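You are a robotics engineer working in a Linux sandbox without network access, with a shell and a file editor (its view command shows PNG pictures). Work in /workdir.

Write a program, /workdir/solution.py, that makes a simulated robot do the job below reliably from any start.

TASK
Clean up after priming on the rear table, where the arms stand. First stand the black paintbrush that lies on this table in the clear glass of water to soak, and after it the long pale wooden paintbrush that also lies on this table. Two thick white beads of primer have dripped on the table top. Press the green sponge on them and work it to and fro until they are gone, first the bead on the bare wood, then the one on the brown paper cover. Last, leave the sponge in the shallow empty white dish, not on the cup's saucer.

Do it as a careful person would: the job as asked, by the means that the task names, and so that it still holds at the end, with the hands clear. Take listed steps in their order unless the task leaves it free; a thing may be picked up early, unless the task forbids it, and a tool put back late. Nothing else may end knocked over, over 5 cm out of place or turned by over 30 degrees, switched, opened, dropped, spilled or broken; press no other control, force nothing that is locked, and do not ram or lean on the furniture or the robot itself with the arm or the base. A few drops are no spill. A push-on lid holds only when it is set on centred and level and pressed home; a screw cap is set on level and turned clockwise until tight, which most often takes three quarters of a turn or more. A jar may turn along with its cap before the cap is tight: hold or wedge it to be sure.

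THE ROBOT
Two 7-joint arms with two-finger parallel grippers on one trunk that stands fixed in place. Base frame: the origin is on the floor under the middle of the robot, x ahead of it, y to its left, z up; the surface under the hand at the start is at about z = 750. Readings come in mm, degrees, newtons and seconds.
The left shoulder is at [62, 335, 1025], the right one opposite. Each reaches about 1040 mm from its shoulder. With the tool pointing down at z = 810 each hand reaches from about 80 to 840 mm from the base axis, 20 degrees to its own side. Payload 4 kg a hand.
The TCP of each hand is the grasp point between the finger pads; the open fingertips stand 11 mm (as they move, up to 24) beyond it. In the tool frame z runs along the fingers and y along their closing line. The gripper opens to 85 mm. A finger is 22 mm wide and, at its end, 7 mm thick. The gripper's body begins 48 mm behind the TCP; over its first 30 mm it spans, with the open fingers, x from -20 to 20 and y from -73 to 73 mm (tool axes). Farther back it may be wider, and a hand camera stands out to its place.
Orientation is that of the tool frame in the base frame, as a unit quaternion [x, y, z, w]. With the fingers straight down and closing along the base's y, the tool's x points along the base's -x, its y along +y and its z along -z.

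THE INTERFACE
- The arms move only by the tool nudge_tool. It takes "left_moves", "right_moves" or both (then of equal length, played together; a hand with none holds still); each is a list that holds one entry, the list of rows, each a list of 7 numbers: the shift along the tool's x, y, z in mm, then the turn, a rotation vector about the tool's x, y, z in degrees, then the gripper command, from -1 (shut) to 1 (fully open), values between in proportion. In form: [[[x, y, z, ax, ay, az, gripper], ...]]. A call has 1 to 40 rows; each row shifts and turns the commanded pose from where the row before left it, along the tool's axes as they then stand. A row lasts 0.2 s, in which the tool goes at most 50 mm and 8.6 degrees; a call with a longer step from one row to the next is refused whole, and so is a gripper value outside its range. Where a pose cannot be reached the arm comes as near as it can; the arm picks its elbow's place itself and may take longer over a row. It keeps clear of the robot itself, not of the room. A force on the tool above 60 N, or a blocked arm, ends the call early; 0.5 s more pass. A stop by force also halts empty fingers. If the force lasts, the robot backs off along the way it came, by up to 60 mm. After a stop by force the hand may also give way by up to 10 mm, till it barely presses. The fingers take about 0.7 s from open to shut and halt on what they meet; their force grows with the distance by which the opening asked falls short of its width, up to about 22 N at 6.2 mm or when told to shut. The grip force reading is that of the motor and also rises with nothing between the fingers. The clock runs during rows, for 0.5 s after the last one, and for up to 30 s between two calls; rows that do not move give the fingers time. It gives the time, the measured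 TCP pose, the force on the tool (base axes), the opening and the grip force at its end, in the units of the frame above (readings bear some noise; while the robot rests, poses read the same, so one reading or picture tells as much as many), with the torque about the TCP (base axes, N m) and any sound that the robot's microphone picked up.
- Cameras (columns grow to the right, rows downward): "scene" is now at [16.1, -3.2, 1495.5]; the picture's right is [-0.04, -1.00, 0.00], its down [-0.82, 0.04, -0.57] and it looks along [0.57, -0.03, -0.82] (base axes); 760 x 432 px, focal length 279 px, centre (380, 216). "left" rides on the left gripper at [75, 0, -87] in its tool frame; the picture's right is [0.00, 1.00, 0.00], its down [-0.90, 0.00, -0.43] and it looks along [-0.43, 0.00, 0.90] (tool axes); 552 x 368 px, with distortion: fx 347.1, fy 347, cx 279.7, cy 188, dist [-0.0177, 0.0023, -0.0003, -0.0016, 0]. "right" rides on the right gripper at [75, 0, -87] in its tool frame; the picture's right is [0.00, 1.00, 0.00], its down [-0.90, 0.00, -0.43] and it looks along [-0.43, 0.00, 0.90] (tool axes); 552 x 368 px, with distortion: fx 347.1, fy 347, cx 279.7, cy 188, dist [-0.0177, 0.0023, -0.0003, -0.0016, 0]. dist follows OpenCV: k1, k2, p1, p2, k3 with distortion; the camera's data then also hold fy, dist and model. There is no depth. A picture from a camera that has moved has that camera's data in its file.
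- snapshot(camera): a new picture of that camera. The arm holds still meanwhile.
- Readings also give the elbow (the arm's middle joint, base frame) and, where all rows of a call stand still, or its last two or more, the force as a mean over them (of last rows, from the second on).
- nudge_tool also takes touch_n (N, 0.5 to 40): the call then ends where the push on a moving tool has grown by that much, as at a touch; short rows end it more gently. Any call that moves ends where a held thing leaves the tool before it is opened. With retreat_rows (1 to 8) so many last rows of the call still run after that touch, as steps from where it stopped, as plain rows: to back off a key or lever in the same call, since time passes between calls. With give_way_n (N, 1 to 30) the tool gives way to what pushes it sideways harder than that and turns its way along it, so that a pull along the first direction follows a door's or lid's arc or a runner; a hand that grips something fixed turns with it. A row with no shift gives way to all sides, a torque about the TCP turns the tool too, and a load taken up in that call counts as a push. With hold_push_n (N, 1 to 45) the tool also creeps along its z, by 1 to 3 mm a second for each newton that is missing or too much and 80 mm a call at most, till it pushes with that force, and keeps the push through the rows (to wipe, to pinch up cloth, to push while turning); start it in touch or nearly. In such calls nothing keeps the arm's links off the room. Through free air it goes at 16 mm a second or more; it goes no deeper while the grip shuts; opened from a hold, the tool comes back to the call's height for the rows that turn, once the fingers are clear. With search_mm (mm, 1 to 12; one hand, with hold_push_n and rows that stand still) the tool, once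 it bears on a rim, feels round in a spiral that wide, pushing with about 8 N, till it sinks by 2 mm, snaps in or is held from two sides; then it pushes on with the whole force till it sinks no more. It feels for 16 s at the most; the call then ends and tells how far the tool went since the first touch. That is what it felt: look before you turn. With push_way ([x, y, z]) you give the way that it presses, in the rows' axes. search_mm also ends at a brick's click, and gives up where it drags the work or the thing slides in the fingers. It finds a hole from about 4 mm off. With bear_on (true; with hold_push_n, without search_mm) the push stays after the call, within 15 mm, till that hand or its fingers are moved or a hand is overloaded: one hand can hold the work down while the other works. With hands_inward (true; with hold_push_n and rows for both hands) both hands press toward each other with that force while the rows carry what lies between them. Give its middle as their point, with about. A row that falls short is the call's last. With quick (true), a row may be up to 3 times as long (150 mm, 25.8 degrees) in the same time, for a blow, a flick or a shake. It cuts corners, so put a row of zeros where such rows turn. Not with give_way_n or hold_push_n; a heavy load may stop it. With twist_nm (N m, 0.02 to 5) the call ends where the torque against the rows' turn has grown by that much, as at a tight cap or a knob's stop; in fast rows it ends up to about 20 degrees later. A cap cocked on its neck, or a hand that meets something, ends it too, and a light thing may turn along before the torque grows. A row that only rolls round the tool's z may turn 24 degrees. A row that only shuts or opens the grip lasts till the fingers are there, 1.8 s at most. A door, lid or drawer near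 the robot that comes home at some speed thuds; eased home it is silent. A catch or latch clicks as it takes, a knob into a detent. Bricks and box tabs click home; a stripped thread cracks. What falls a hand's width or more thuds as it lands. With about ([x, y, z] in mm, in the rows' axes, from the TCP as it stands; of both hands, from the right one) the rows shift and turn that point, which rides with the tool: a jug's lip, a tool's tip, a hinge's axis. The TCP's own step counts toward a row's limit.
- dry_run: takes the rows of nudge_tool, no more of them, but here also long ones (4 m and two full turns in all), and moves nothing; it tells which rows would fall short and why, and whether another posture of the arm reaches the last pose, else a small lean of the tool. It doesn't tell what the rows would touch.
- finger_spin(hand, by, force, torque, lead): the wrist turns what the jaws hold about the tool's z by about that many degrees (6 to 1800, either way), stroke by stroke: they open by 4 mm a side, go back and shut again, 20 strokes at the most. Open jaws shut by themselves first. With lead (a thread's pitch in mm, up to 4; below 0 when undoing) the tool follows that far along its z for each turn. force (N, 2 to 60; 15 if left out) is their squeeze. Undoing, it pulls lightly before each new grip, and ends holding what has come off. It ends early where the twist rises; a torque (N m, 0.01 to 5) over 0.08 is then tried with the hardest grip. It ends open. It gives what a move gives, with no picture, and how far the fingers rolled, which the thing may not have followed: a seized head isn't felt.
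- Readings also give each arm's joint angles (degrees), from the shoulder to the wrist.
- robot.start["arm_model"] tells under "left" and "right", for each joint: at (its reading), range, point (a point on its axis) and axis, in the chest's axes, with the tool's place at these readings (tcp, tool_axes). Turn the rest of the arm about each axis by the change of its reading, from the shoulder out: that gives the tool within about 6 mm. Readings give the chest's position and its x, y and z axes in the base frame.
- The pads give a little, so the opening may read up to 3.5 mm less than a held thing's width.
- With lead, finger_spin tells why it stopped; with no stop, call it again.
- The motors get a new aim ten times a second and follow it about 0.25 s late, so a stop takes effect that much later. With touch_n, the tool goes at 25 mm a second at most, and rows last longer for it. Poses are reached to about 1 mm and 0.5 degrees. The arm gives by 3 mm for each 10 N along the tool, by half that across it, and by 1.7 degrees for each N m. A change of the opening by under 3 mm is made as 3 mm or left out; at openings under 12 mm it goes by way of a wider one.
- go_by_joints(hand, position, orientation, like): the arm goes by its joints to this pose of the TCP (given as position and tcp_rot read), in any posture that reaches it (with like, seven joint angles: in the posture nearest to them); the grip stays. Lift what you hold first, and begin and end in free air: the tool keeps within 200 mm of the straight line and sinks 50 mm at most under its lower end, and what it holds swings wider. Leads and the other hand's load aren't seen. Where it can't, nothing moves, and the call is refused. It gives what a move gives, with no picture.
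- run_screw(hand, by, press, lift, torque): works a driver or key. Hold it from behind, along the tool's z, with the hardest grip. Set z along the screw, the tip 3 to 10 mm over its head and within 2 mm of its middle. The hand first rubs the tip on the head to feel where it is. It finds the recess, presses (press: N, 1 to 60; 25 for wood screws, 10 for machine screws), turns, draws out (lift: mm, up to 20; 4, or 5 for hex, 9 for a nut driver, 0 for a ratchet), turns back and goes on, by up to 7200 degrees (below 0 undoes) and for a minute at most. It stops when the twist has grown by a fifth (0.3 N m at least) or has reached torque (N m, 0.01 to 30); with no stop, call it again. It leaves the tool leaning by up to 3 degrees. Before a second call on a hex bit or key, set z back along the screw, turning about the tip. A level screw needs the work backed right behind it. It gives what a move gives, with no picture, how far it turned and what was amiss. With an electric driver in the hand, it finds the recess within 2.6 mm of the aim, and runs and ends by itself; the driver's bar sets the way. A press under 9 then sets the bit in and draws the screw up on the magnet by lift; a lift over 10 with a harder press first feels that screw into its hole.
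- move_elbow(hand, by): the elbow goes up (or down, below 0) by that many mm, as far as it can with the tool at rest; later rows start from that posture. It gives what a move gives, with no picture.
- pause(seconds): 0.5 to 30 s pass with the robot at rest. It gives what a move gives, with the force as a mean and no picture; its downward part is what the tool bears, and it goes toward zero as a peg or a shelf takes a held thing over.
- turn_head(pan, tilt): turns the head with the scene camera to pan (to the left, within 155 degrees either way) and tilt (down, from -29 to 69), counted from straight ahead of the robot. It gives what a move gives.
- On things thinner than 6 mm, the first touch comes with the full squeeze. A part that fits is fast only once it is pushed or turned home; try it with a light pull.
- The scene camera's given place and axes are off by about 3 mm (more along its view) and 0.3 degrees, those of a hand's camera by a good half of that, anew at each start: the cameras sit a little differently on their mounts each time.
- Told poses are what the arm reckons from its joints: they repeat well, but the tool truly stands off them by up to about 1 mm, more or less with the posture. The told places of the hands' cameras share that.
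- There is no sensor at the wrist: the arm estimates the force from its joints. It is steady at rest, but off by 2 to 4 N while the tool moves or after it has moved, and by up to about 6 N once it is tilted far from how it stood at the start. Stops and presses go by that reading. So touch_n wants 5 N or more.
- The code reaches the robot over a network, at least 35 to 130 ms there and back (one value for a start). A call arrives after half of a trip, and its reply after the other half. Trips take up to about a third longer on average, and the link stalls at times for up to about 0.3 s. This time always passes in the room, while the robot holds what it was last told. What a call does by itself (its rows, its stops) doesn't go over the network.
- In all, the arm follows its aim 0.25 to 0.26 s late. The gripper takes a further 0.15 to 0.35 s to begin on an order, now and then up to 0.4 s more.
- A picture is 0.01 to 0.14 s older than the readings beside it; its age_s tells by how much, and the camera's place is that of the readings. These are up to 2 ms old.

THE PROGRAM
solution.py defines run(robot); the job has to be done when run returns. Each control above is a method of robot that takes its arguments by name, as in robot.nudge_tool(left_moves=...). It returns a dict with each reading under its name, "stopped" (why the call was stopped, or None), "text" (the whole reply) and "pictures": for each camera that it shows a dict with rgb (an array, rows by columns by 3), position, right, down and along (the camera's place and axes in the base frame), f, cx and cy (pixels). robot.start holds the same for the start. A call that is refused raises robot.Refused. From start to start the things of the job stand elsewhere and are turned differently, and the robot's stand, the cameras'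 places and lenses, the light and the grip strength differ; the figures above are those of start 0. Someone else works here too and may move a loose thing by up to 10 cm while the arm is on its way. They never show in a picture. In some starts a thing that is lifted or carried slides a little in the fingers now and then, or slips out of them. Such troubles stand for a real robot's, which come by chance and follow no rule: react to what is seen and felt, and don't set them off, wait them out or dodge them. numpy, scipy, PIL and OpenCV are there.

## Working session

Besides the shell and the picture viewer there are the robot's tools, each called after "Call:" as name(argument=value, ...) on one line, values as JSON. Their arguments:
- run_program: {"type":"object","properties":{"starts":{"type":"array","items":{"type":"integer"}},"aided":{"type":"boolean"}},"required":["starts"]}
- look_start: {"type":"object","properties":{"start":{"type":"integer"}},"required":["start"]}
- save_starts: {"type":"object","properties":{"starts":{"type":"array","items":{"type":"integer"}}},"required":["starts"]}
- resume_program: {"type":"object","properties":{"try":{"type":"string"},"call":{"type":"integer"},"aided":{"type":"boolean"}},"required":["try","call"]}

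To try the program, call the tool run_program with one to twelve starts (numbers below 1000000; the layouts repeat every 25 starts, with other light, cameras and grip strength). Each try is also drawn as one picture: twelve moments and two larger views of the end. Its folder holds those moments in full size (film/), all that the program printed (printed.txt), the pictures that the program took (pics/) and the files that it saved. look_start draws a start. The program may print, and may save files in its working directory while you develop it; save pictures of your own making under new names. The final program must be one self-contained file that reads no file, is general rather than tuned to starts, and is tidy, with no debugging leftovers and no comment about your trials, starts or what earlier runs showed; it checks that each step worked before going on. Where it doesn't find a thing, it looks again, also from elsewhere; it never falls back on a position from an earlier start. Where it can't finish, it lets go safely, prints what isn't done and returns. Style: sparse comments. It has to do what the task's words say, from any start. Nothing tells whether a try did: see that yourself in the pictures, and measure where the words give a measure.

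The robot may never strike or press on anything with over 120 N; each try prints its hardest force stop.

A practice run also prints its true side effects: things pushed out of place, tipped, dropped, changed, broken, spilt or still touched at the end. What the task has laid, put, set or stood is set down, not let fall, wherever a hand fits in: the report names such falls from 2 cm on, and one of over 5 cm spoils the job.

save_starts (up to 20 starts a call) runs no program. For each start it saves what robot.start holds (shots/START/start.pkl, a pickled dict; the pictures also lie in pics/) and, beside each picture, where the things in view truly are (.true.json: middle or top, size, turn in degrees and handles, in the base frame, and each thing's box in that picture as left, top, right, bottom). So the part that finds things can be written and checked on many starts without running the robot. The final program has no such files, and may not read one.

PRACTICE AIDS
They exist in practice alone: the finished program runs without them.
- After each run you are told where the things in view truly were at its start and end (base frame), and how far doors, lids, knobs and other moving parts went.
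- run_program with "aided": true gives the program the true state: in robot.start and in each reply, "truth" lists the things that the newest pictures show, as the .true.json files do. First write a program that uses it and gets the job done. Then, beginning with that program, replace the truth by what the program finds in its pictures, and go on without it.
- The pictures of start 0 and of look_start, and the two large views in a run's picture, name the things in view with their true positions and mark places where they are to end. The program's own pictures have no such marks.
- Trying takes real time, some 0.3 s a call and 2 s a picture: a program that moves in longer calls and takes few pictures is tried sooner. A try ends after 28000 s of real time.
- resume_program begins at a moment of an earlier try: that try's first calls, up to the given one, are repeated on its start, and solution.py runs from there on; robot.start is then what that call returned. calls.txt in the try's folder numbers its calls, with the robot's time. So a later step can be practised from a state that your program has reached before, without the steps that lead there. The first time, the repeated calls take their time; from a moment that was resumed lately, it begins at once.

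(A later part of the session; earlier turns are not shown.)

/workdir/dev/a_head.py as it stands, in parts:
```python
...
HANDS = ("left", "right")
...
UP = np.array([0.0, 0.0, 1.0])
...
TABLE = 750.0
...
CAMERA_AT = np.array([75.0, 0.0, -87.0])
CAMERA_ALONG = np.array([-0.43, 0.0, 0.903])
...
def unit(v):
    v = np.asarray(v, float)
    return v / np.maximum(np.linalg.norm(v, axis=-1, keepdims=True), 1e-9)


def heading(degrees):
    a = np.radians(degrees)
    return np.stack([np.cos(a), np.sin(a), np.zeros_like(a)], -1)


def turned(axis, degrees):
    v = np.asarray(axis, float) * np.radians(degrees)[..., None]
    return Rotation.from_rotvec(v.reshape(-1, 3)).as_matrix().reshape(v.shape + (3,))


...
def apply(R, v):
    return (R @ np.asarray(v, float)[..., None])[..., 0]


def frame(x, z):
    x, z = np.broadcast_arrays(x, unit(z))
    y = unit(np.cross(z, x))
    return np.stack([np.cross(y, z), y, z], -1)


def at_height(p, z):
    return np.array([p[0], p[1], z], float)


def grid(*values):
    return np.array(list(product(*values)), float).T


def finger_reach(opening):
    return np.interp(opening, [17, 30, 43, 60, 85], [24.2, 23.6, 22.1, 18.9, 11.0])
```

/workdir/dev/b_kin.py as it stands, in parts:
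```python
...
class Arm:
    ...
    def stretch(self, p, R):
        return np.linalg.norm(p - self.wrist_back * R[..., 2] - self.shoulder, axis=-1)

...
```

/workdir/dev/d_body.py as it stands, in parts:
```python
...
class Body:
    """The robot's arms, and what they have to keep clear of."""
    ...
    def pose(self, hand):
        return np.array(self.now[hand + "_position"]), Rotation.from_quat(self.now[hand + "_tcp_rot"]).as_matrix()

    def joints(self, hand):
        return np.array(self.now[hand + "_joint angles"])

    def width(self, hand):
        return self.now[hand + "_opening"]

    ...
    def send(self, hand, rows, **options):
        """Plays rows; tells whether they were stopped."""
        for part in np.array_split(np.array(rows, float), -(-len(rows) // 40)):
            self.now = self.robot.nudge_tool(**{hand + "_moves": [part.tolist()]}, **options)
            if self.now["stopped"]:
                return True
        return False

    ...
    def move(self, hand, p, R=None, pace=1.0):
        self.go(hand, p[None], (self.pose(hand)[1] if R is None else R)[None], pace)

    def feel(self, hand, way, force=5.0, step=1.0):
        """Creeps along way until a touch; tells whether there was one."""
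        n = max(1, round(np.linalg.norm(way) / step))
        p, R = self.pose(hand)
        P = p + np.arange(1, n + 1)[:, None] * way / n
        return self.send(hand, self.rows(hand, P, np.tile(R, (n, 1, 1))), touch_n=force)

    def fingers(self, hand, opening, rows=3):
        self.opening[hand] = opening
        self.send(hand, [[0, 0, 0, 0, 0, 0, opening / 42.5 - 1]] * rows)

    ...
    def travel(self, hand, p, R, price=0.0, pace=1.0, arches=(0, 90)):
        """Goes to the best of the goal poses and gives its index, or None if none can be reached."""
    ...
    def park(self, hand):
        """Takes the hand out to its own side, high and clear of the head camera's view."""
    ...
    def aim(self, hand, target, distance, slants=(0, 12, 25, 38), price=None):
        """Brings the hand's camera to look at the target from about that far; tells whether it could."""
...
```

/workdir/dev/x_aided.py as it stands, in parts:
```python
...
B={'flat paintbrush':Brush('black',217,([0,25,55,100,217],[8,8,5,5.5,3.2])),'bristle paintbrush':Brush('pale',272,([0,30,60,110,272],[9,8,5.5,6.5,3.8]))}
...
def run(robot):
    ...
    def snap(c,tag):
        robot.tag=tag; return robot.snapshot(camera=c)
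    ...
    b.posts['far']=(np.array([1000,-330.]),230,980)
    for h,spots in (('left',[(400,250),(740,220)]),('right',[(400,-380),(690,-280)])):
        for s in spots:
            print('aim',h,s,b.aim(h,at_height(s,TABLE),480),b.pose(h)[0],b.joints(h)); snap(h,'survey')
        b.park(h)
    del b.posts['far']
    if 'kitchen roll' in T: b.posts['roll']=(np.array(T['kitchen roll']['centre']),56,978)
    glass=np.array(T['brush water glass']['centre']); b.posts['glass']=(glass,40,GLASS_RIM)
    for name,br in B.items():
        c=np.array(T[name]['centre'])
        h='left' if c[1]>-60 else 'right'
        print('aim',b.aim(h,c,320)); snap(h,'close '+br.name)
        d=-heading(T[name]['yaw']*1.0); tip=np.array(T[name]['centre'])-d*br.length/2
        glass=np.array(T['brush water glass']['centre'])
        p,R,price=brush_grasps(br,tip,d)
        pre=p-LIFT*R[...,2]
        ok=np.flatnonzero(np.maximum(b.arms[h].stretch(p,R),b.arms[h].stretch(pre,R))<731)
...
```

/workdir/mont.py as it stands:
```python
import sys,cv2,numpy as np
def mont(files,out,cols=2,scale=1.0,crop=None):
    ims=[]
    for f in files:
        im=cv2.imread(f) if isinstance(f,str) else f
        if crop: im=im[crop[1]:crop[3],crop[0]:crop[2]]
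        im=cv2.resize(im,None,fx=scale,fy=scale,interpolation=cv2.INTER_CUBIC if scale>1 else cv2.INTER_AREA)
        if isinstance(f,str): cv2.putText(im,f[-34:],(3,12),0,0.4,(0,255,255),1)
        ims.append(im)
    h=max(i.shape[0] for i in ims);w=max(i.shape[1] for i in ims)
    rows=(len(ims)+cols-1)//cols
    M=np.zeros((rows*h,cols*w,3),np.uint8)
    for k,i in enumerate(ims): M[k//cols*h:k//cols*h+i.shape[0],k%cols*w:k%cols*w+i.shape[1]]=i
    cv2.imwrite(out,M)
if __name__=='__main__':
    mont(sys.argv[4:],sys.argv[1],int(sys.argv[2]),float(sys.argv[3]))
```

View /workdir/view/a.png

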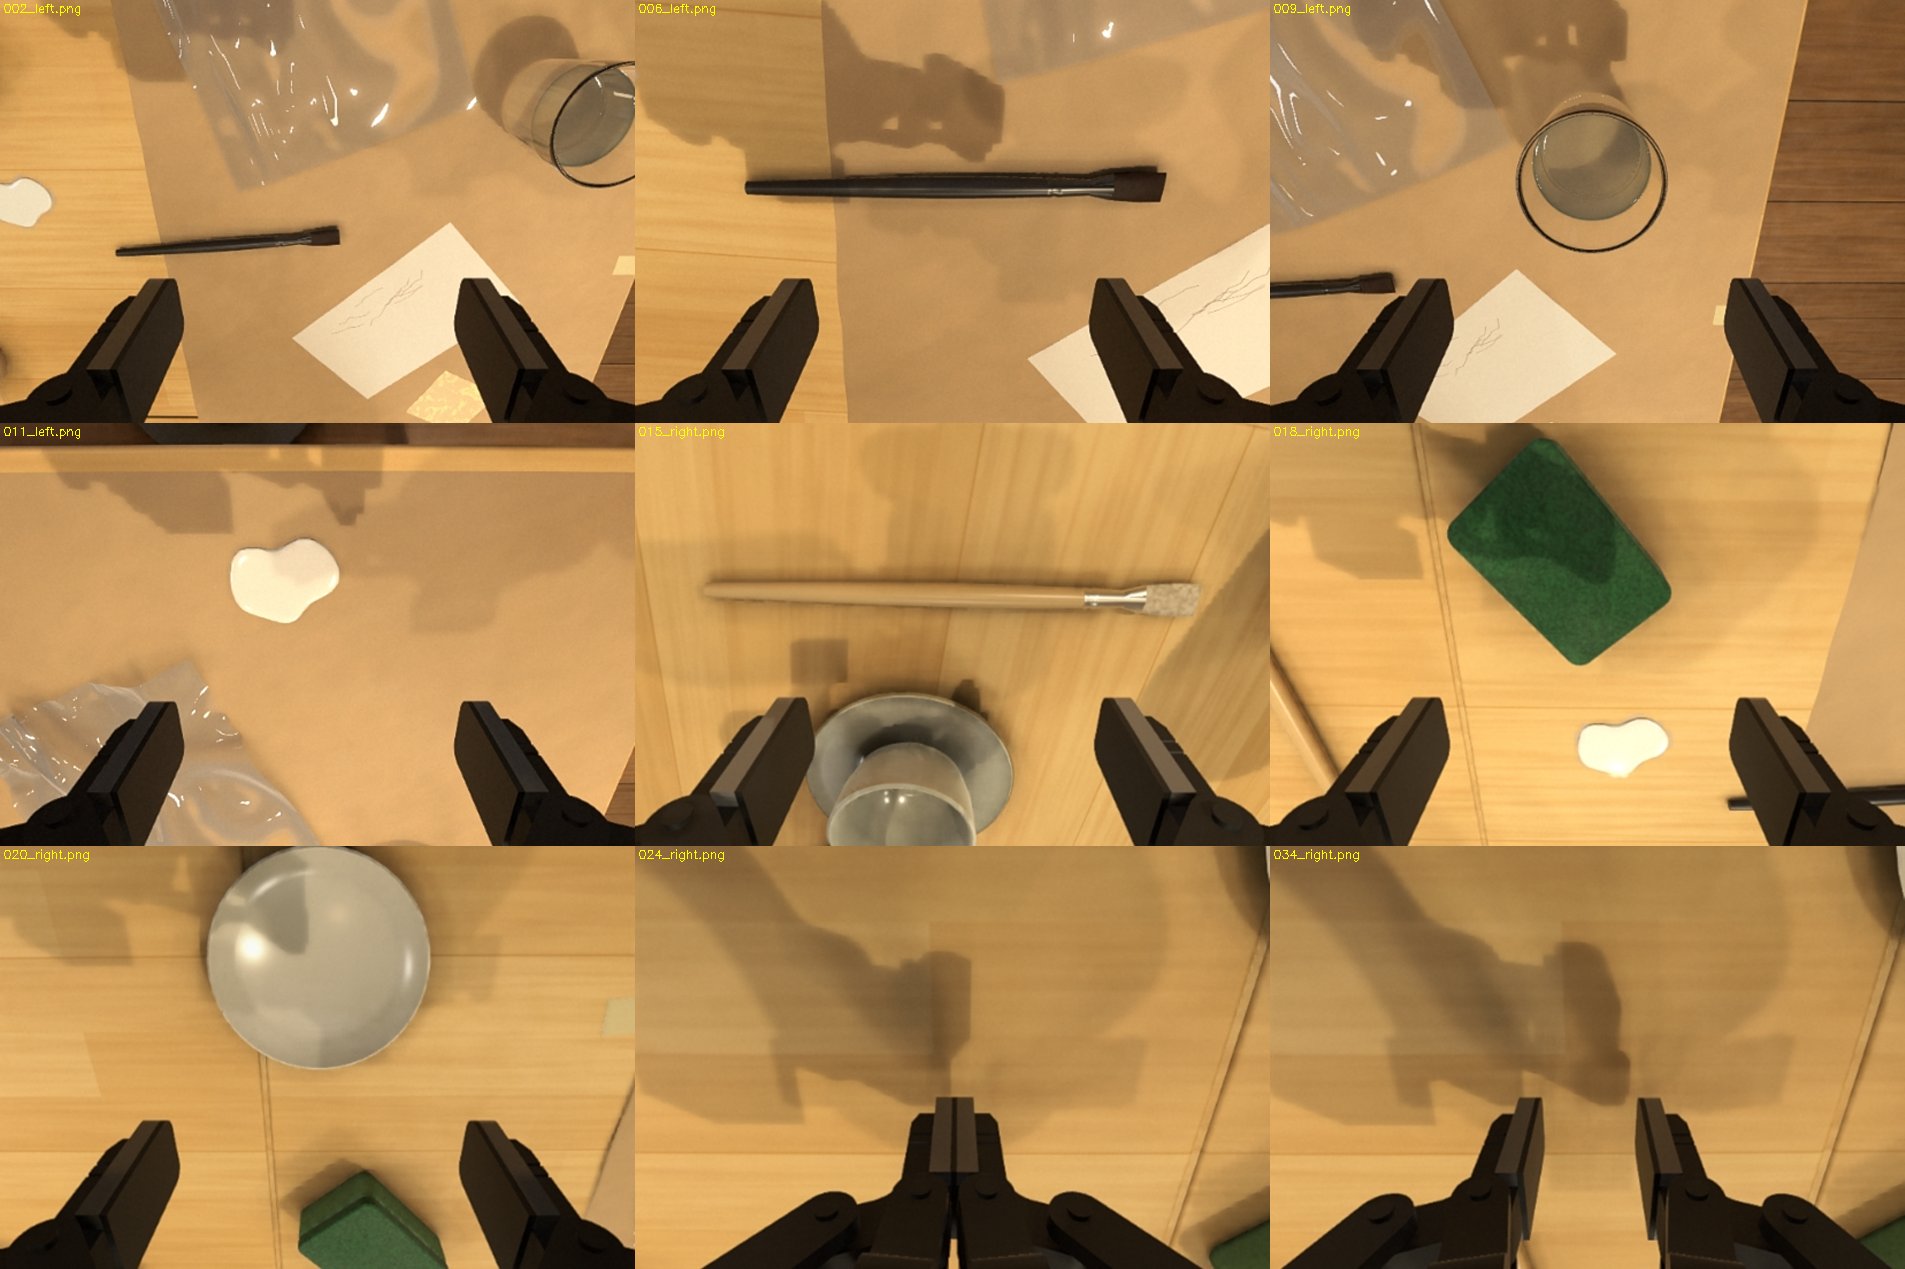

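```bash
cd /workdir; cat > data.py <<'E'
import glob,pickle,os,cv2
def load(d):
    out=[]
    for cam in ('left','right','scene'):
        ms=sorted(glob.glob(f'{d}/m*_{cam}.pkl')); ps=sorted(glob.glob(f'{d}/pics/*_{cam}.png'))
        ps=ps[len(ps)-len(ms):]
        for f,p in zip(ms,ps):
            m=pickle.load(open(f,'rb')); m['file']=p; m['run']=os.path.basename(d); out.append(m)
    return sorted(out,key=lambda m:m['n'])
def pic(m):
    return dict(m['pic'],rgb=cv2.imread(m['file'])[...,::-1].copy())
E
cat > tags.py <<'E'
import sys,cv2
from mont import mont
from data import *
pat=sys.argv[2].split(','); cols=int(sys.argv[3]); sc=float(sys.argv[4])
ims=[]
for d in sys.argv[1].split(','):
  for m in load(d):
    if any((m['tag']+' '+m['cam']).startswith(p) or p==str(m['n']) for p in pat):
        im=cv2.imread(m['file'])
        if im.shape[1]>552: im=im[30:398,100:652]
        im=im.copy(); cv2.putText(im,f"{m['run'][:3]} {m['n']} {m['tag']} {m['cam']}",(3,16),0,0.6,(0,255,255),2); ims.append(im)
mont(ims,'/workdir/view/a.png',cols,sc)
E
python3 tags.py runs/003_start0 "grip black,over black,stand black right,pre pale,grip pale,over pale,in pale,stand pale,top pale" 4 0.85
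```

```text
(no output)
```

View /workdir/view/a.png

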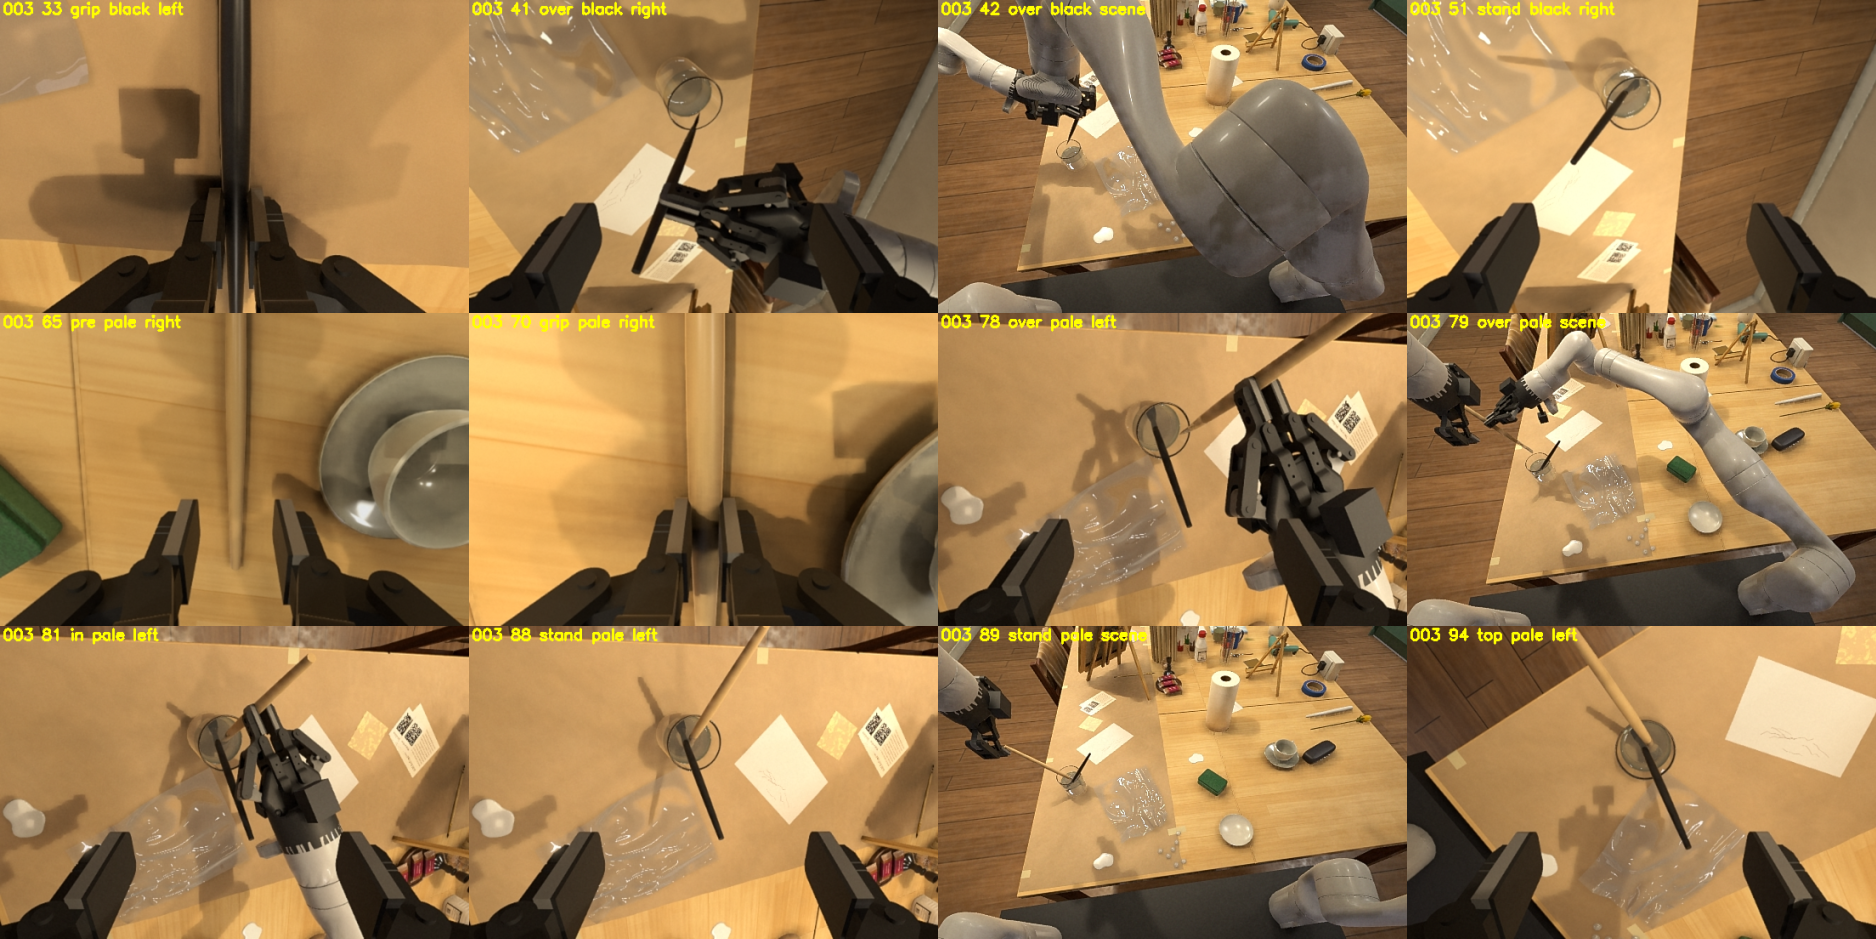

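```bash
cd /workdir/dev; python3 - <<'E'
import pickle,numpy as np,cv2,json
for n in range(15):
    s=pickle.load(open(f'/workdir/shots/{n}/start.pkl','rb')); p=s['pictures']['scene']
    T={t['name']:t for c in ('scene','left','right') for t in json.load(open(f'/workdir/shots/{n}/pics/000_{c}.true.json'))['things']}
    if 'plastic wrapping film' not in T: continue
    off=np.array(T['plastic wrapping film']['centre'][:2])-[458,80]
    im=p['rgb'].astype(float); m=((im[...,2]/(im[...,0]+1)>0.78)&(im[...,2]>150)).astype(np.uint8)
    k,l,st,c=cv2.connectedComponentsWithStats(m); out=[]
    for i in range(1,k):
        if st[i,4]<40: continue
        r=p['along']+p['right']*(c[i,0]+.5-p['cx'])/p['f']+p['down']*(c[i,1]+.5-p['cy'])/p['f']
        w=(p['position']+r*(751-p['position'][2])/r[2])[:2]-off
        if min(np.linalg.norm(w-[640,-160]),np.linalg.norm(w-[250,190]))<60: out.append(w.round())
    print(n,off,out)
print(T['sponge'])
E
```

```text
0 [0. 0.] [array([ 623., -180.]), array([258., 180.])]
2 [100. 100.] [array([ 645., -177.]), array([270., 187.])]
3 [  0. -50.] []
4 [150.   0.] []
5 [ 50. 100.] [array([ 633., -177.]), array([260., 183.])]
6 [ 50. -50.] [array([ 629., -178.]), array([260., 181.])]
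7 [50. 50.] [array([262., 177.])]
8 [100.  50.] [array([251., 182.])]
9 [ 100. -100.] []
10 [50. 50.] [array([ 633., -183.]), array([261., 178.])]
11 [0. 0.] [array([ 629., -182.]), array([260., 181.])]
12 [50.  0.] [array([264., 184.])]
14 [ 50. -50.] [array([257., 197.])]
{'name': 'sponge', 'centre': [487.0, -182.0, 766.0], 'corners': [[452.0, -223.0, 753.0], [511.0, -230.0, 767.0], [522.0, -141.0, 779.0], [463.0, -134.0, 767.0]], 'top_z': 782.0, 'box': [305, 142, 382, 199]}
```

```bash
cd /workdir/dev; cat > c_view.py <<'E'

# ---------------------------------------------------------------- pictures

class View:
    """One picture, with the robot's own parts masked out."""

    def __init__(self, picture, balls=(), opening=None):
        self.eye = np.array(picture["position"], float)
        self.axes = np.array([picture["right"], picture["down"], picture["along"]], float)
        self.f = np.array([picture["f"], picture.get("fy", picture["f"])])
        self.centre = np.array([picture["cx"], picture["cy"]]) - 0.5
        self.dist = picture.get("dist", np.zeros(5))
        self.image = np.log(picture["rgb"].astype(np.float32) + 8)
        seen = np.ones(self.image.shape[:2], np.uint8)
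        for ball in balls:
            depth = (ball[:3] - self.eye) @ self.axes[2]
            if depth > ball[3] + 10:
                sight = unit(ball[:3] - self.eye)
                ring = heading(np.arange(0, 360, 30)) @ frame(self.axes[0] + 0.1 * self.axes[1], sight).T
                cv2.fillConvexPoly(seen, self.project(ball[:3] + ball[3] * ring).astype(np.int32), 0)
        if opening is not None:
            w, tip = opening / 2 - 2, finger_reach(opening) + 3
            tool = frame(-self.axes[1], self.axes[2]) @ frame([1, 0, 0], CAMERA_ALONG).T
            for s in (1, -1):
                parts = [((w, w + 11), (tip, tip - 42)), ((w, w + 20), (tip - 22, tip - 48)),
                         ((w, w + 42), (tip - 44, -50)), ((0, 75), (-46, -60))]
                for y, z in parts:
                    corners = self.eye + (grid((-14, 14), s * np.array(y), z).T - CAMERA_AT) @ tool.T
                    cv2.fillConvexPoly(seen, cv2.convexHull(self.project(corners).astype(np.int32)), 0)
        self.image[seen == 0] = np.nan

    def project(self, points):
        local = (points - self.eye) @ self.axes.T
        x, y = np.moveaxis(np.clip(local[..., :2] / np.maximum(local[..., 2:], 1), -3, 3), -1, 0)
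        k1, k2, p1, p2, _ = self.dist
        r2 = x * x + y * y
        gain = 1 + k1 * r2 + k2 * r2 * r2
        bent = [x * gain + 2 * p1 * x * y + p2 * (r2 + 2 * x * x), y * gain + 2 * p2 * x * y + p1 * (r2 + 2 * y * y)]
        return np.stack(bent, -1) * self.f + self.centre

    def grain(self, point):
        """Size of a pixel at that point."""
        return (point - self.eye) @ self.axes[2] / self.f[0]

    def sample(self, points):
        """Log colours at points (..., n, 3); nan where they are not seen."""
        pixels = self.project(points).astype(np.float32).reshape(-1, points.shape[-2], 2)
        colours = cv2.remap(self.image, pixels, None, cv2.INTER_LINEAR, borderValue=(np.nan,) * 3)
        return colours.reshape(points.shape)

    def plan(self, middle, half, step):
        """Points of a level square around middle, and their colours."""
        ticks = np.arange(-half, half + step / 2, step)
        points = middle + np.stack(np.meshgrid(ticks, ticks, [0], indexing="ij"), -1)[:, :, 0]
        return points, self.sample(points)

E
cat > /tmp/t3.py <<'E'
import sys; sys.path.insert(0,'/workdir')
from data import *; from mont import mont
exec(''.join(open('/workdir/dev/'+f).read() for f in ('a_head.py','b_kin.py','c_view.py','d_body.py')))
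class Rb: pass
def view(m):
    rb=Rb(); rb.start=m['state']; b=Body(rb)
    cam=m['cam']
    balls=np.vstack([b.balls(h) for h in HANDS if h!=cam])
    return View(pic(m),balls,None if cam=='scene' else b.width(cam))
ims=[]
for m in load('/workdir/runs/003_start0'):
    if m['n'] in (9,33,41,42,65,81):
        v=view(m); im=cv2.imread(m['file']); k=np.isnan(v.image[...,0]); im[k]=im[k]//2+np.uint8([100,0,0]); ims.append(im[:368,:552])
mont(ims,'/workdir/view/a.png',3,0.8)
E
python3 /tmp/t3.py
python3 - <<'E'
s=open('/workdir/dev/x_aided.py').read()
s=s.replace("    for name,br in B.items():","    for name,br in (B.items() if BRUSHES else []):")
s+='''
    h='right'
    def view(c,tag):
        r=snap(c,tag); return View(r['pictures'][c],np.vstack([b.balls(x) for x in HANDS if x!=c]),None if c=='scene' else b.width(c))
    off=at_height(np.array(T['plastic wrapping film']['centre'])-[458,80,0],0)
    beads=[]
    for c in ([630,-180,751],[260,182,751]):
        c=np.array(c)+off; hh='right' if c[1]<0 else 'left'
        b.aim(hh,c,300); v=view(hh,'bead')
        pts,col=v.plan(c,48,1.0); w=np.nan_to_num(col[...,2]-col[...,0],nan=-1); w-=np.percentile(w,30)
        m=w>0.5*np.percentile(w,95); beads.append(pts[m].mean(0)); print('bead',beads[-1],m.sum())
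        b.park(hh)
    b.aim(h,np.array(T['drip dish']['centre']),320); snap(h,'dish')
    b.aim(h,np.array(T['sponge']['centre']),300); snap(h,'sponge')
    def sponge():
        c=np.array(T['sponge']['corners']); e=np.roll(c,1,0)-c; e[:,2]=0
        return np.array(T['sponge']['centre']),unit(e[np.argmax(np.linalg.norm(e,axis=1))])
    c,d=sponge()
    pitch,way=grid((PITCH,),(1,-1)); R=frame(way[:,None]*d,-UP); R=turned(R[...,1],pitch)@R
    p=at_height(c,TABLE+12+4)-finger_reach(55)*R[...,2]
    print(R[...,2],R[...,0])
    k=b.travel(h,p+80*UP,R); snap(h,'pre sponge')
    b.move(h,p[k],R[k],0.5)
    for w in (58,54,50,0):
        b.fingers(h,w); print('grip',w,b.width(h),b.now[h+'_grip_force'])
    snap(h,'grip sponge'); print(T['sponge'])
    p0,R0=b.pose(h); c_t=R0.T@(at_height(c,TABLE)-p0)
    b.move(h,p[k]+95*UP,R[k],0.5); snap(h,'lift sponge'); print(T['sponge'],b.pose(h)[0])
    for bead in beads:
        yaw=np.arange(0,360,15.); Rs=turned(UP,yaw)@R0; ps=at_height(bead,TABLE)-apply(Rs,c_t)
        j=b.travel(h,ps+95*UP,Rs,np.clip(b.arms[h].stretch(ps,Rs)-640,0,None)/20); print('at bead',j,b.joints(h))
        snap(h,'over bead')
        for rep in range(3):
            b.move(h,ps[j]+10*UP,Rs[j],0.6); f0=b.now[h+'_ft_force']
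            print('feel',b.feel(h,-20*UP),b.pose(h)[0]-ps[j],b.now[h+'_ft_force'],f0)
            way=Rs[j].T@unit(at_height(Rs[j][:,rep%2],0)); down=Rs[j].T@-UP
            steps=[0,0,0,1,1,-1,-1,-1,-1,1,1,1,1,-1,-1,-1,-1,1,1]
            b.send(h,[[*(way*11*s),0,0,0,-1] for s in steps],hold_push_n=PUSH,push_way=down.tolist())
            print('wiped',b.pose(h)[0]-ps[j],b.now[h+'_ft_force'],b.width(h)); snap(h,'wipe'); print(T['sponge'])
            b.move(h,ps[j]+95*UP,Rs[j],0.6)
            b.move(h,ps[j]+95*UP-60*unit(at_height(Rs[j][:,0],0)),Rs[j],0.6); snap(h,'after wipe'); snap('scene','after wipe')
            b.move(h,ps[j]+95*UP,Rs[j],0.6)
    dish=np.array(T['drip dish']['centre']); ps=at_height(dish,TABLE)-apply(Rs,c_t)
    j=b.travel(h,ps+110*UP,Rs); snap(h,'over dish'); snap('scene','over dish')
    b.move(h,ps[j]+28*UP,Rs[j],0.6)
    print('feel',b.feel(h,-28*UP),b.pose(h)[0]-ps[j],b.now[h+'_ft_force']); snap(h,'in dish'); print(T['sponge'])
    b.fingers(h,78); b.move(h,ps[j]+110*UP,Rs[j],0.5); b.opening[h]=85
    b.aim(h,dish,320); snap(h,'end dish'); print(T['sponge'],T['drip dish'])
    b.park(h); snap('scene','end')
BRUSHES=False; PITCH=-15; PUSH=10
'''
open('/workdir/dev/x_aided.py','w').write(s)
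E
cat a_head.py b_kin.py c_view.py d_body.py e_plan.py x_log.py x_aided.py > ../solution.py
```

```text
(no output)
```

View /workdir/view/a.png

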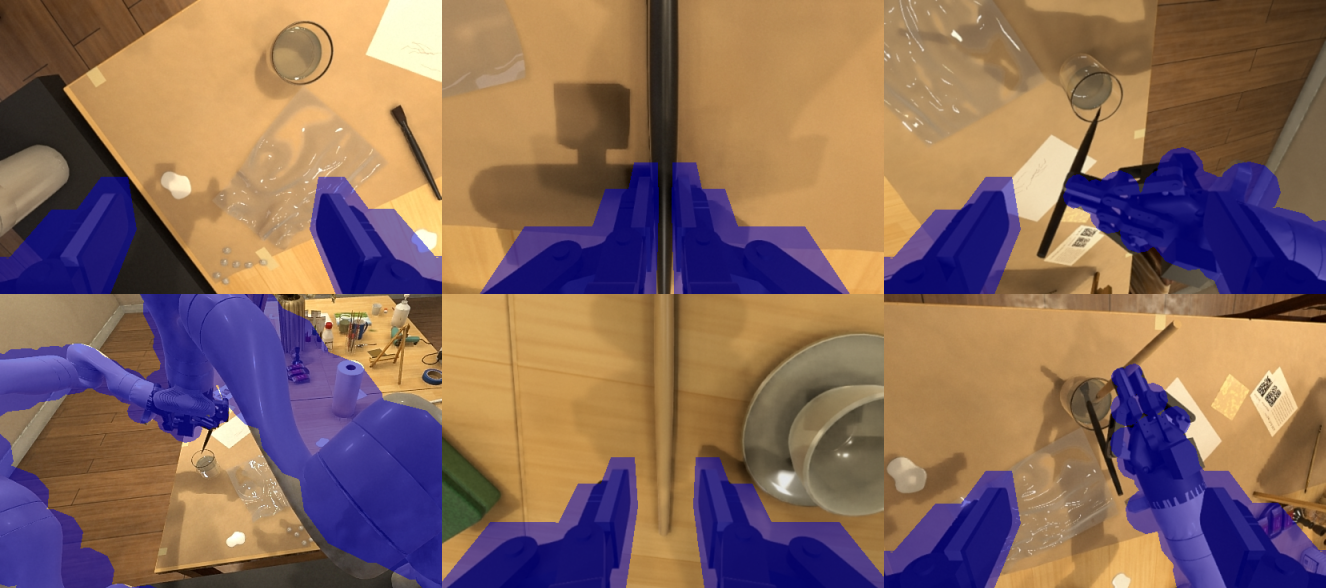

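Call:
run_program(starts=[5], aided=true)

```text
start 5: the program ran to its end; ended at 193 s after 123 calls; force stops 0; side effects: none; picture: runs/004_start5/film.png
truly, at the start (base frame, mm): flat paintbrush middle [741.0, 406.0, 755.0], turned 17.0 degrees; brush water glass middle [440.0, 417.0, 796.0], turned 98.0 degrees; bristle paintbrush middle [640.0, -308.0, 756.0], turned 3.0 degrees; sponge middle [521.0, -203.0, 766.0]; drip dish middle [403.0, -382.0, 758.0], turned -13.0 degrees; plastic wrapping film middle [508.0, 180.0, 754.0], its own corners [[670.0, 126.0, 758.0], [592.0, 329.0, 754.0], [354.0, 224.0, 762.0], [425.0, 71.0, 782.0]], 90% lying open
truly, at the end (base frame, mm): flat paintbrush middle [741.0, 406.0, 755.0], turned 17.0 degrees; brush water glass middle [440.0, 417.0, 796.0], turned 98.0 degrees; bristle paintbrush middle [640.0, -308.0, 756.0], turned 3.0 degrees; sponge middle [361.0, -365.0, 779.0]; drip dish middle [368.0, -363.0, 758.0], turned -15.0 degrees
truly, parts that move: glasses case lid turns from 0 (shut) to 95 (open) degrees: -0 at the start, -0 to -0 on the way, -0 at the end
': [670.0, -78.0, 767.0], 'corners': [[634.0, -119.0, 761.0], [699.0, -123.0, 759.0], [702.0, -34.0, 754.0], [639.0, -34.0, 763.0]], 'top_z': 789.0}
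  #71 stopped: stopped in row 10 (right hand): the force on the tool changed by as much as was asked; the commanded pose now 
feel True [3.71 0.12 9.5 ] [-0.7, -0.5, 6.0] [0.0, -0.2, 3.3]
wiped [3.31 2.82 1.7 ] [2.0, 3.3, 9.3] 4.8
{'name': 'sponge', 'centre': [668.0, -74.0, 766.0], 'corners': [[636.0, -116.0, 753.0], [698.0, -119.0, 756.0], [703.0, -32.0, 756.0], [642.0, -26.0, 760.0]], 'top_z': 787.0}
at bead 0 [  55.5   49.7  -12.6   62.5   -3.2   60.  -122.1]
  #83 stopped: stopped in row 12 (right hand): the force on the tool changed by as much as was asked; the commanded pose now 
feel True [1.42 1.41 6.4 ] [1.0, 0.3, 2.4] [0.1, 0.8, 3.6]
wiped [-0.38  3.71  0.8 ] [-2.6, 1.6, 10.5] 4.8
{'name': 'sponge', 'centre': [295.0, 274.0, 766.0], 'corners': [[243.0, 292.0, 758.0], [299.0, 221.0, 754.0], [347.0, 260.0, 755.0], [291.0, 329.0, 754.0]], 'top_z': 785.0}
  #92 stopped: stopped in row 12 (right hand): the force on the tool changed by as much as was asked; the commanded pose now 
feel True [0.82 0.61 6.2 ] [0.8, 2.2, 4.0] [0.4, 1.4, 4.9]
wiped [2.02 1.11 0.6 ] [2.8, 1.9, 8.9] 4.8
{'name': 'sponge', 'centre': [298.0, 271.0, 766.0], 'corners': [[246.0, 287.0, 756.0], [303.0, 216.0, 755.0], [351.0, 256.0, 757.0], [293.0, 326.0, 754.0]], 'top_z': 784.0}
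  #101 stopped: stopped in row 8 (right hand): the force on the tool changed by as much as was asked; the commanded pose now l
feel True [1.02 2.01 8.4 ] [1.1, 0.0, 3.4] [0.0, 1.6, 3.2]
wiped [-1.18  4.11  0.8 ] [-1.7, 4.7, 8.5] 4.8
{'name': 'sponge', 'centre': [294.0, 275.0, 766.0], 'corners': [[242.0, 292.0, 758.0], [297.0, 221.0, 754.0], [346.0, 260.0, 754.0], [291.0, 329.0, 754.0]], 'top_z': 786.0}
  #114 stopped: stopped in row 17 (right hand): the force on the tool changed by as much as was asked; the commanded pose now 
feel True [ 0.66 -0.6  13.9 ] [0.4, -1.4, 3.8]
{'name': 'sponge', 'centre': [388.0, -374.0, 773.0], 'corners': [[343.0, -399.0, 779.0], [397.0, -428.0, 767.0], [436.0, -348.0, 763.0], [381.0, -323.0, 786.0]], 'top_z': 793.0}
{'name': 'sponge', 'centre': [361.0, -365.0, 779.0], 'corners': [[312.0, -392.0, 775.0], [369.0, -418.0, 793.0], [409.0, -339.0, 781.0], [355.0, -312.0, 779.0]], 'top_z': 802.0} {'name': 'drip dish', 'centre': [368.0, -363.0, 758.0], 'size': [112.0, 109.0, 16.0], 'yaw': -15.0, 'tilt': 0, 'foot_top_z': [750.0, 766.0]}
```

```bash
cd /workdir; sed -n 5,36p runs/004_start5/printed.txt | cut -c1-210; python3 tags.py runs/004_start5 "pre sponge,grip sponge,lift sponge,over bead,after wipe right,over dish right,in dish,end dish" 5 0.66
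```

```text
bead [680.59 -80.89 751.  ] 2464
bead [310.78 279.79 751.  ] 2229
[[ 0.13 -0.23 -0.97]
 [-0.13  0.23 -0.97]] [[-0.47  0.84 -0.26]
 [ 0.47 -0.84 -0.26]]
grip 58 59.2 2.8
grip 54 55.2 4.2
grip 50 50.0 5.3
grip 0 16.5 30.7
{'name': 'sponge', 'centre': [521.0, -202.0, 766.0], 'corners': [[473.0, -184.0, 757.0], [511.0, -250.0, 758.0], [567.0, -220.0, 756.0], [529.0, -151.0, 755.0]], 'top_z': 785.0}
{'name': 'sponge', 'centre': [516.0, -204.0, 839.0], 'corners': [[467.0, -191.0, 825.0], [511.0, -252.0, 834.0], [563.0, -216.0, 839.0], [520.0, -152.0, 833.0]], 'top_z': 862.0} [ 522.1 -207.3  874.8]
at bead 21 [  11.7   51.3   -8.6   58.8   -6.7   62.3 -119.4]
  #53 stopped: stopped in row 10 (right hand): the force on the tool changed by as much as was asked; the commanded pose now 
feel True [ 2.31 -0.28 11.2 ] [-0.8, 0.6, 5.3] [0.7, -2.5, 4.6]
wiped [3.01 2.12 7.5 ] [1.0, 1.2, 9.2] 5.5
{'name': 'sponge', 'centre': [679.0, -77.0, 767.0], 'corners': [[645.0, -111.0, 764.0], [709.0, -116.0, 766.0], [715.0, -39.0, 759.0], [648.0, -36.0, 758.0]], 'top_z': 789.0}
  #62 stopped: stopped in row 11 (right hand): the force on the tool changed by as much as was asked; the commanded pose now 
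feel True [3.01 0.32 9.8 ] [-1.0, -1.1, 4.4] [0.5, 0.4, 4.9]
wiped [3.41 0.62 2.3 ] [2.2, -0.3, 10.5] 5.2
{'name': 'sponge', 'centre': [670.0, -78.0, 767.0], 'corners': [[634.0, -119.0, 761.0], [699.0, -123.0, 759.0], [702.0, -34.0, 754.0], [639.0, -34.0, 763.0]], 'top_z': 789.0}
  #71 stopped: stopped in row 10 (right hand): the force on the tool changed by as much as was asked; the commanded pose now 
feel True [3.71 0.12 9.5 ] [-0.7, -0.5, 6.0] [0.0, -0.2, 3.3]
wiped [3.31 2.82 1.7 ] [2.0, 3.3, 9.3] 4.8
{'name': 'sponge', 'centre': [668.0, -74.0, 766.0], 'corners': [[636.0, -116.0, 753.0], [698.0, -119.0, 756.0], [703.0, -32.0, 756.0], [642.0, -26.0, 760.0]], 'top_z': 787.0}
at bead 0 [  55.5   49.7  -12.6   62.5   -3.2   60.  -122.1]
  #83 stopped: stopped in row 12 (right hand): the force on the tool changed by as much as was asked; the commanded pose now 
feel True [1.42 1.41 6.4 ] [1.0, 0.3, 2.4] [0.1, 0.8, 3.6]
wiped [-0.38  3.71  0.8 ] [-2.6, 1.6, 10.5] 4.8
{'name': 'sponge', 'centre': [295.0, 274.0, 766.0], 'corners': [[243.0, 292.0, 758.0], [299.0, 221.0, 754.0], [347.0, 260.0, 755.0], [291.0, 329.0, 754.0]], 'top_z': 785.0}
  #92 stopped: stopped in row 12 (right hand): the force on the tool changed by as much as was asked; the commanded pose now 
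feel True [0.82 0.61 6.2 ] [0.8, 2.2, 4.0] [0.4, 1.4, 4.9]
wiped [2.02 1.11 0.6 ] [2.8, 1.9, 8.9] 4.8
```

View /workdir/view/a.png

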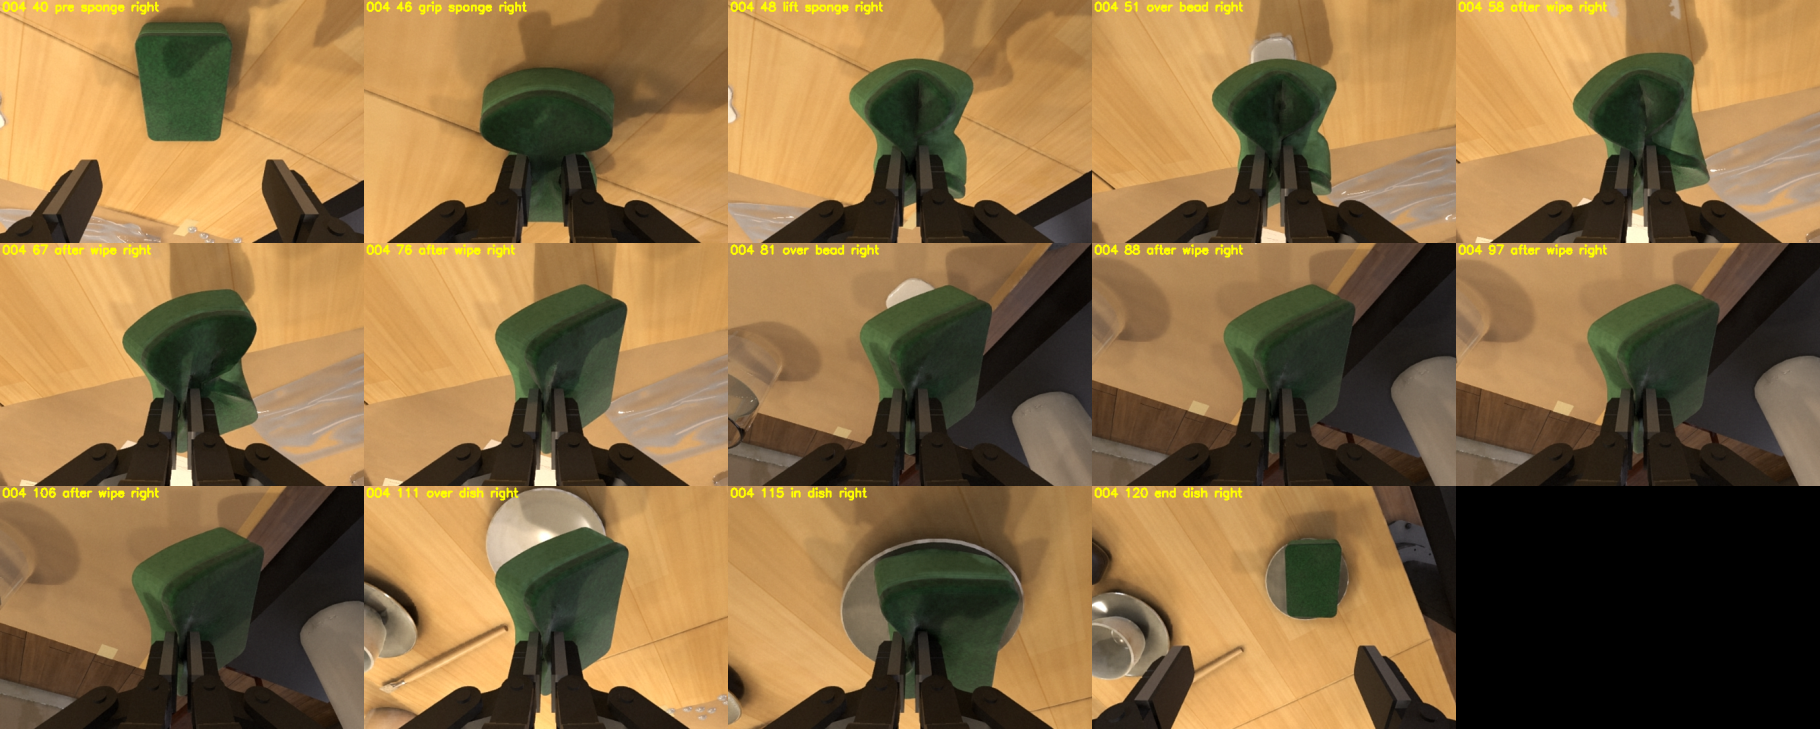

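```bash
cd /workdir/dev; python3 - <<'E'
s=open('/workdir/dev/x_aided.py').read()
s=s.replace("TABLE+12+4)-finger_reach(55)","TABLE+DEPTH+11*abs(np.sin(np.radians(PITCH))))-finger_reach(GRIP)")
s=s.replace("for w in (58,54,50,0):","for w in (56,48,GRIP):")
s=s.replace("0,0,0,-1] for s in steps]","0,0,0,GRIP/42.5-1] for s in steps]")
s=s.replace("            b.send(h,[[*(way","            if rep==0: steps=[0,0,0,1,-1,-1,1]\n            b.send(h,[[*(way")
s=s.replace("b.move(h,ps[j]+95*UP-60*unit","b.move(h,ps[j]+95*UP-50*unit")
s=s.replace("; snap('scene','after wipe')","")
s=s.replace("print(T['sponge'])","inhand()").replace("print(T['sponge'],b.pose(h)[0])","inhand()")
s=s.replace("    def sponge():","""    def inhand():
        p1,R1=b.pose(h); t=T['sponge']; print('   in tool',(np.array(t['centre'])-p1)@R1,'z',t['centre'][2],t['top_z'],[c[2] for c in t['corners']],b.width(h),b.now[h+'_grip_force'])
    def sponge():""")
s=s.replace("BRUSHES=False; PITCH=-15; PUSH=10","BRUSHES=True; PITCH=-15; PUSH=10; GRIP=40; DEPTH=7")
open('/workdir/dev/x_aided.py','w').write(s)
E
cat a_head.py b_kin.py c_view.py d_body.py e_plan.py x_log.py x_aided.py > ../solution.py
```

```text
(no output)
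```

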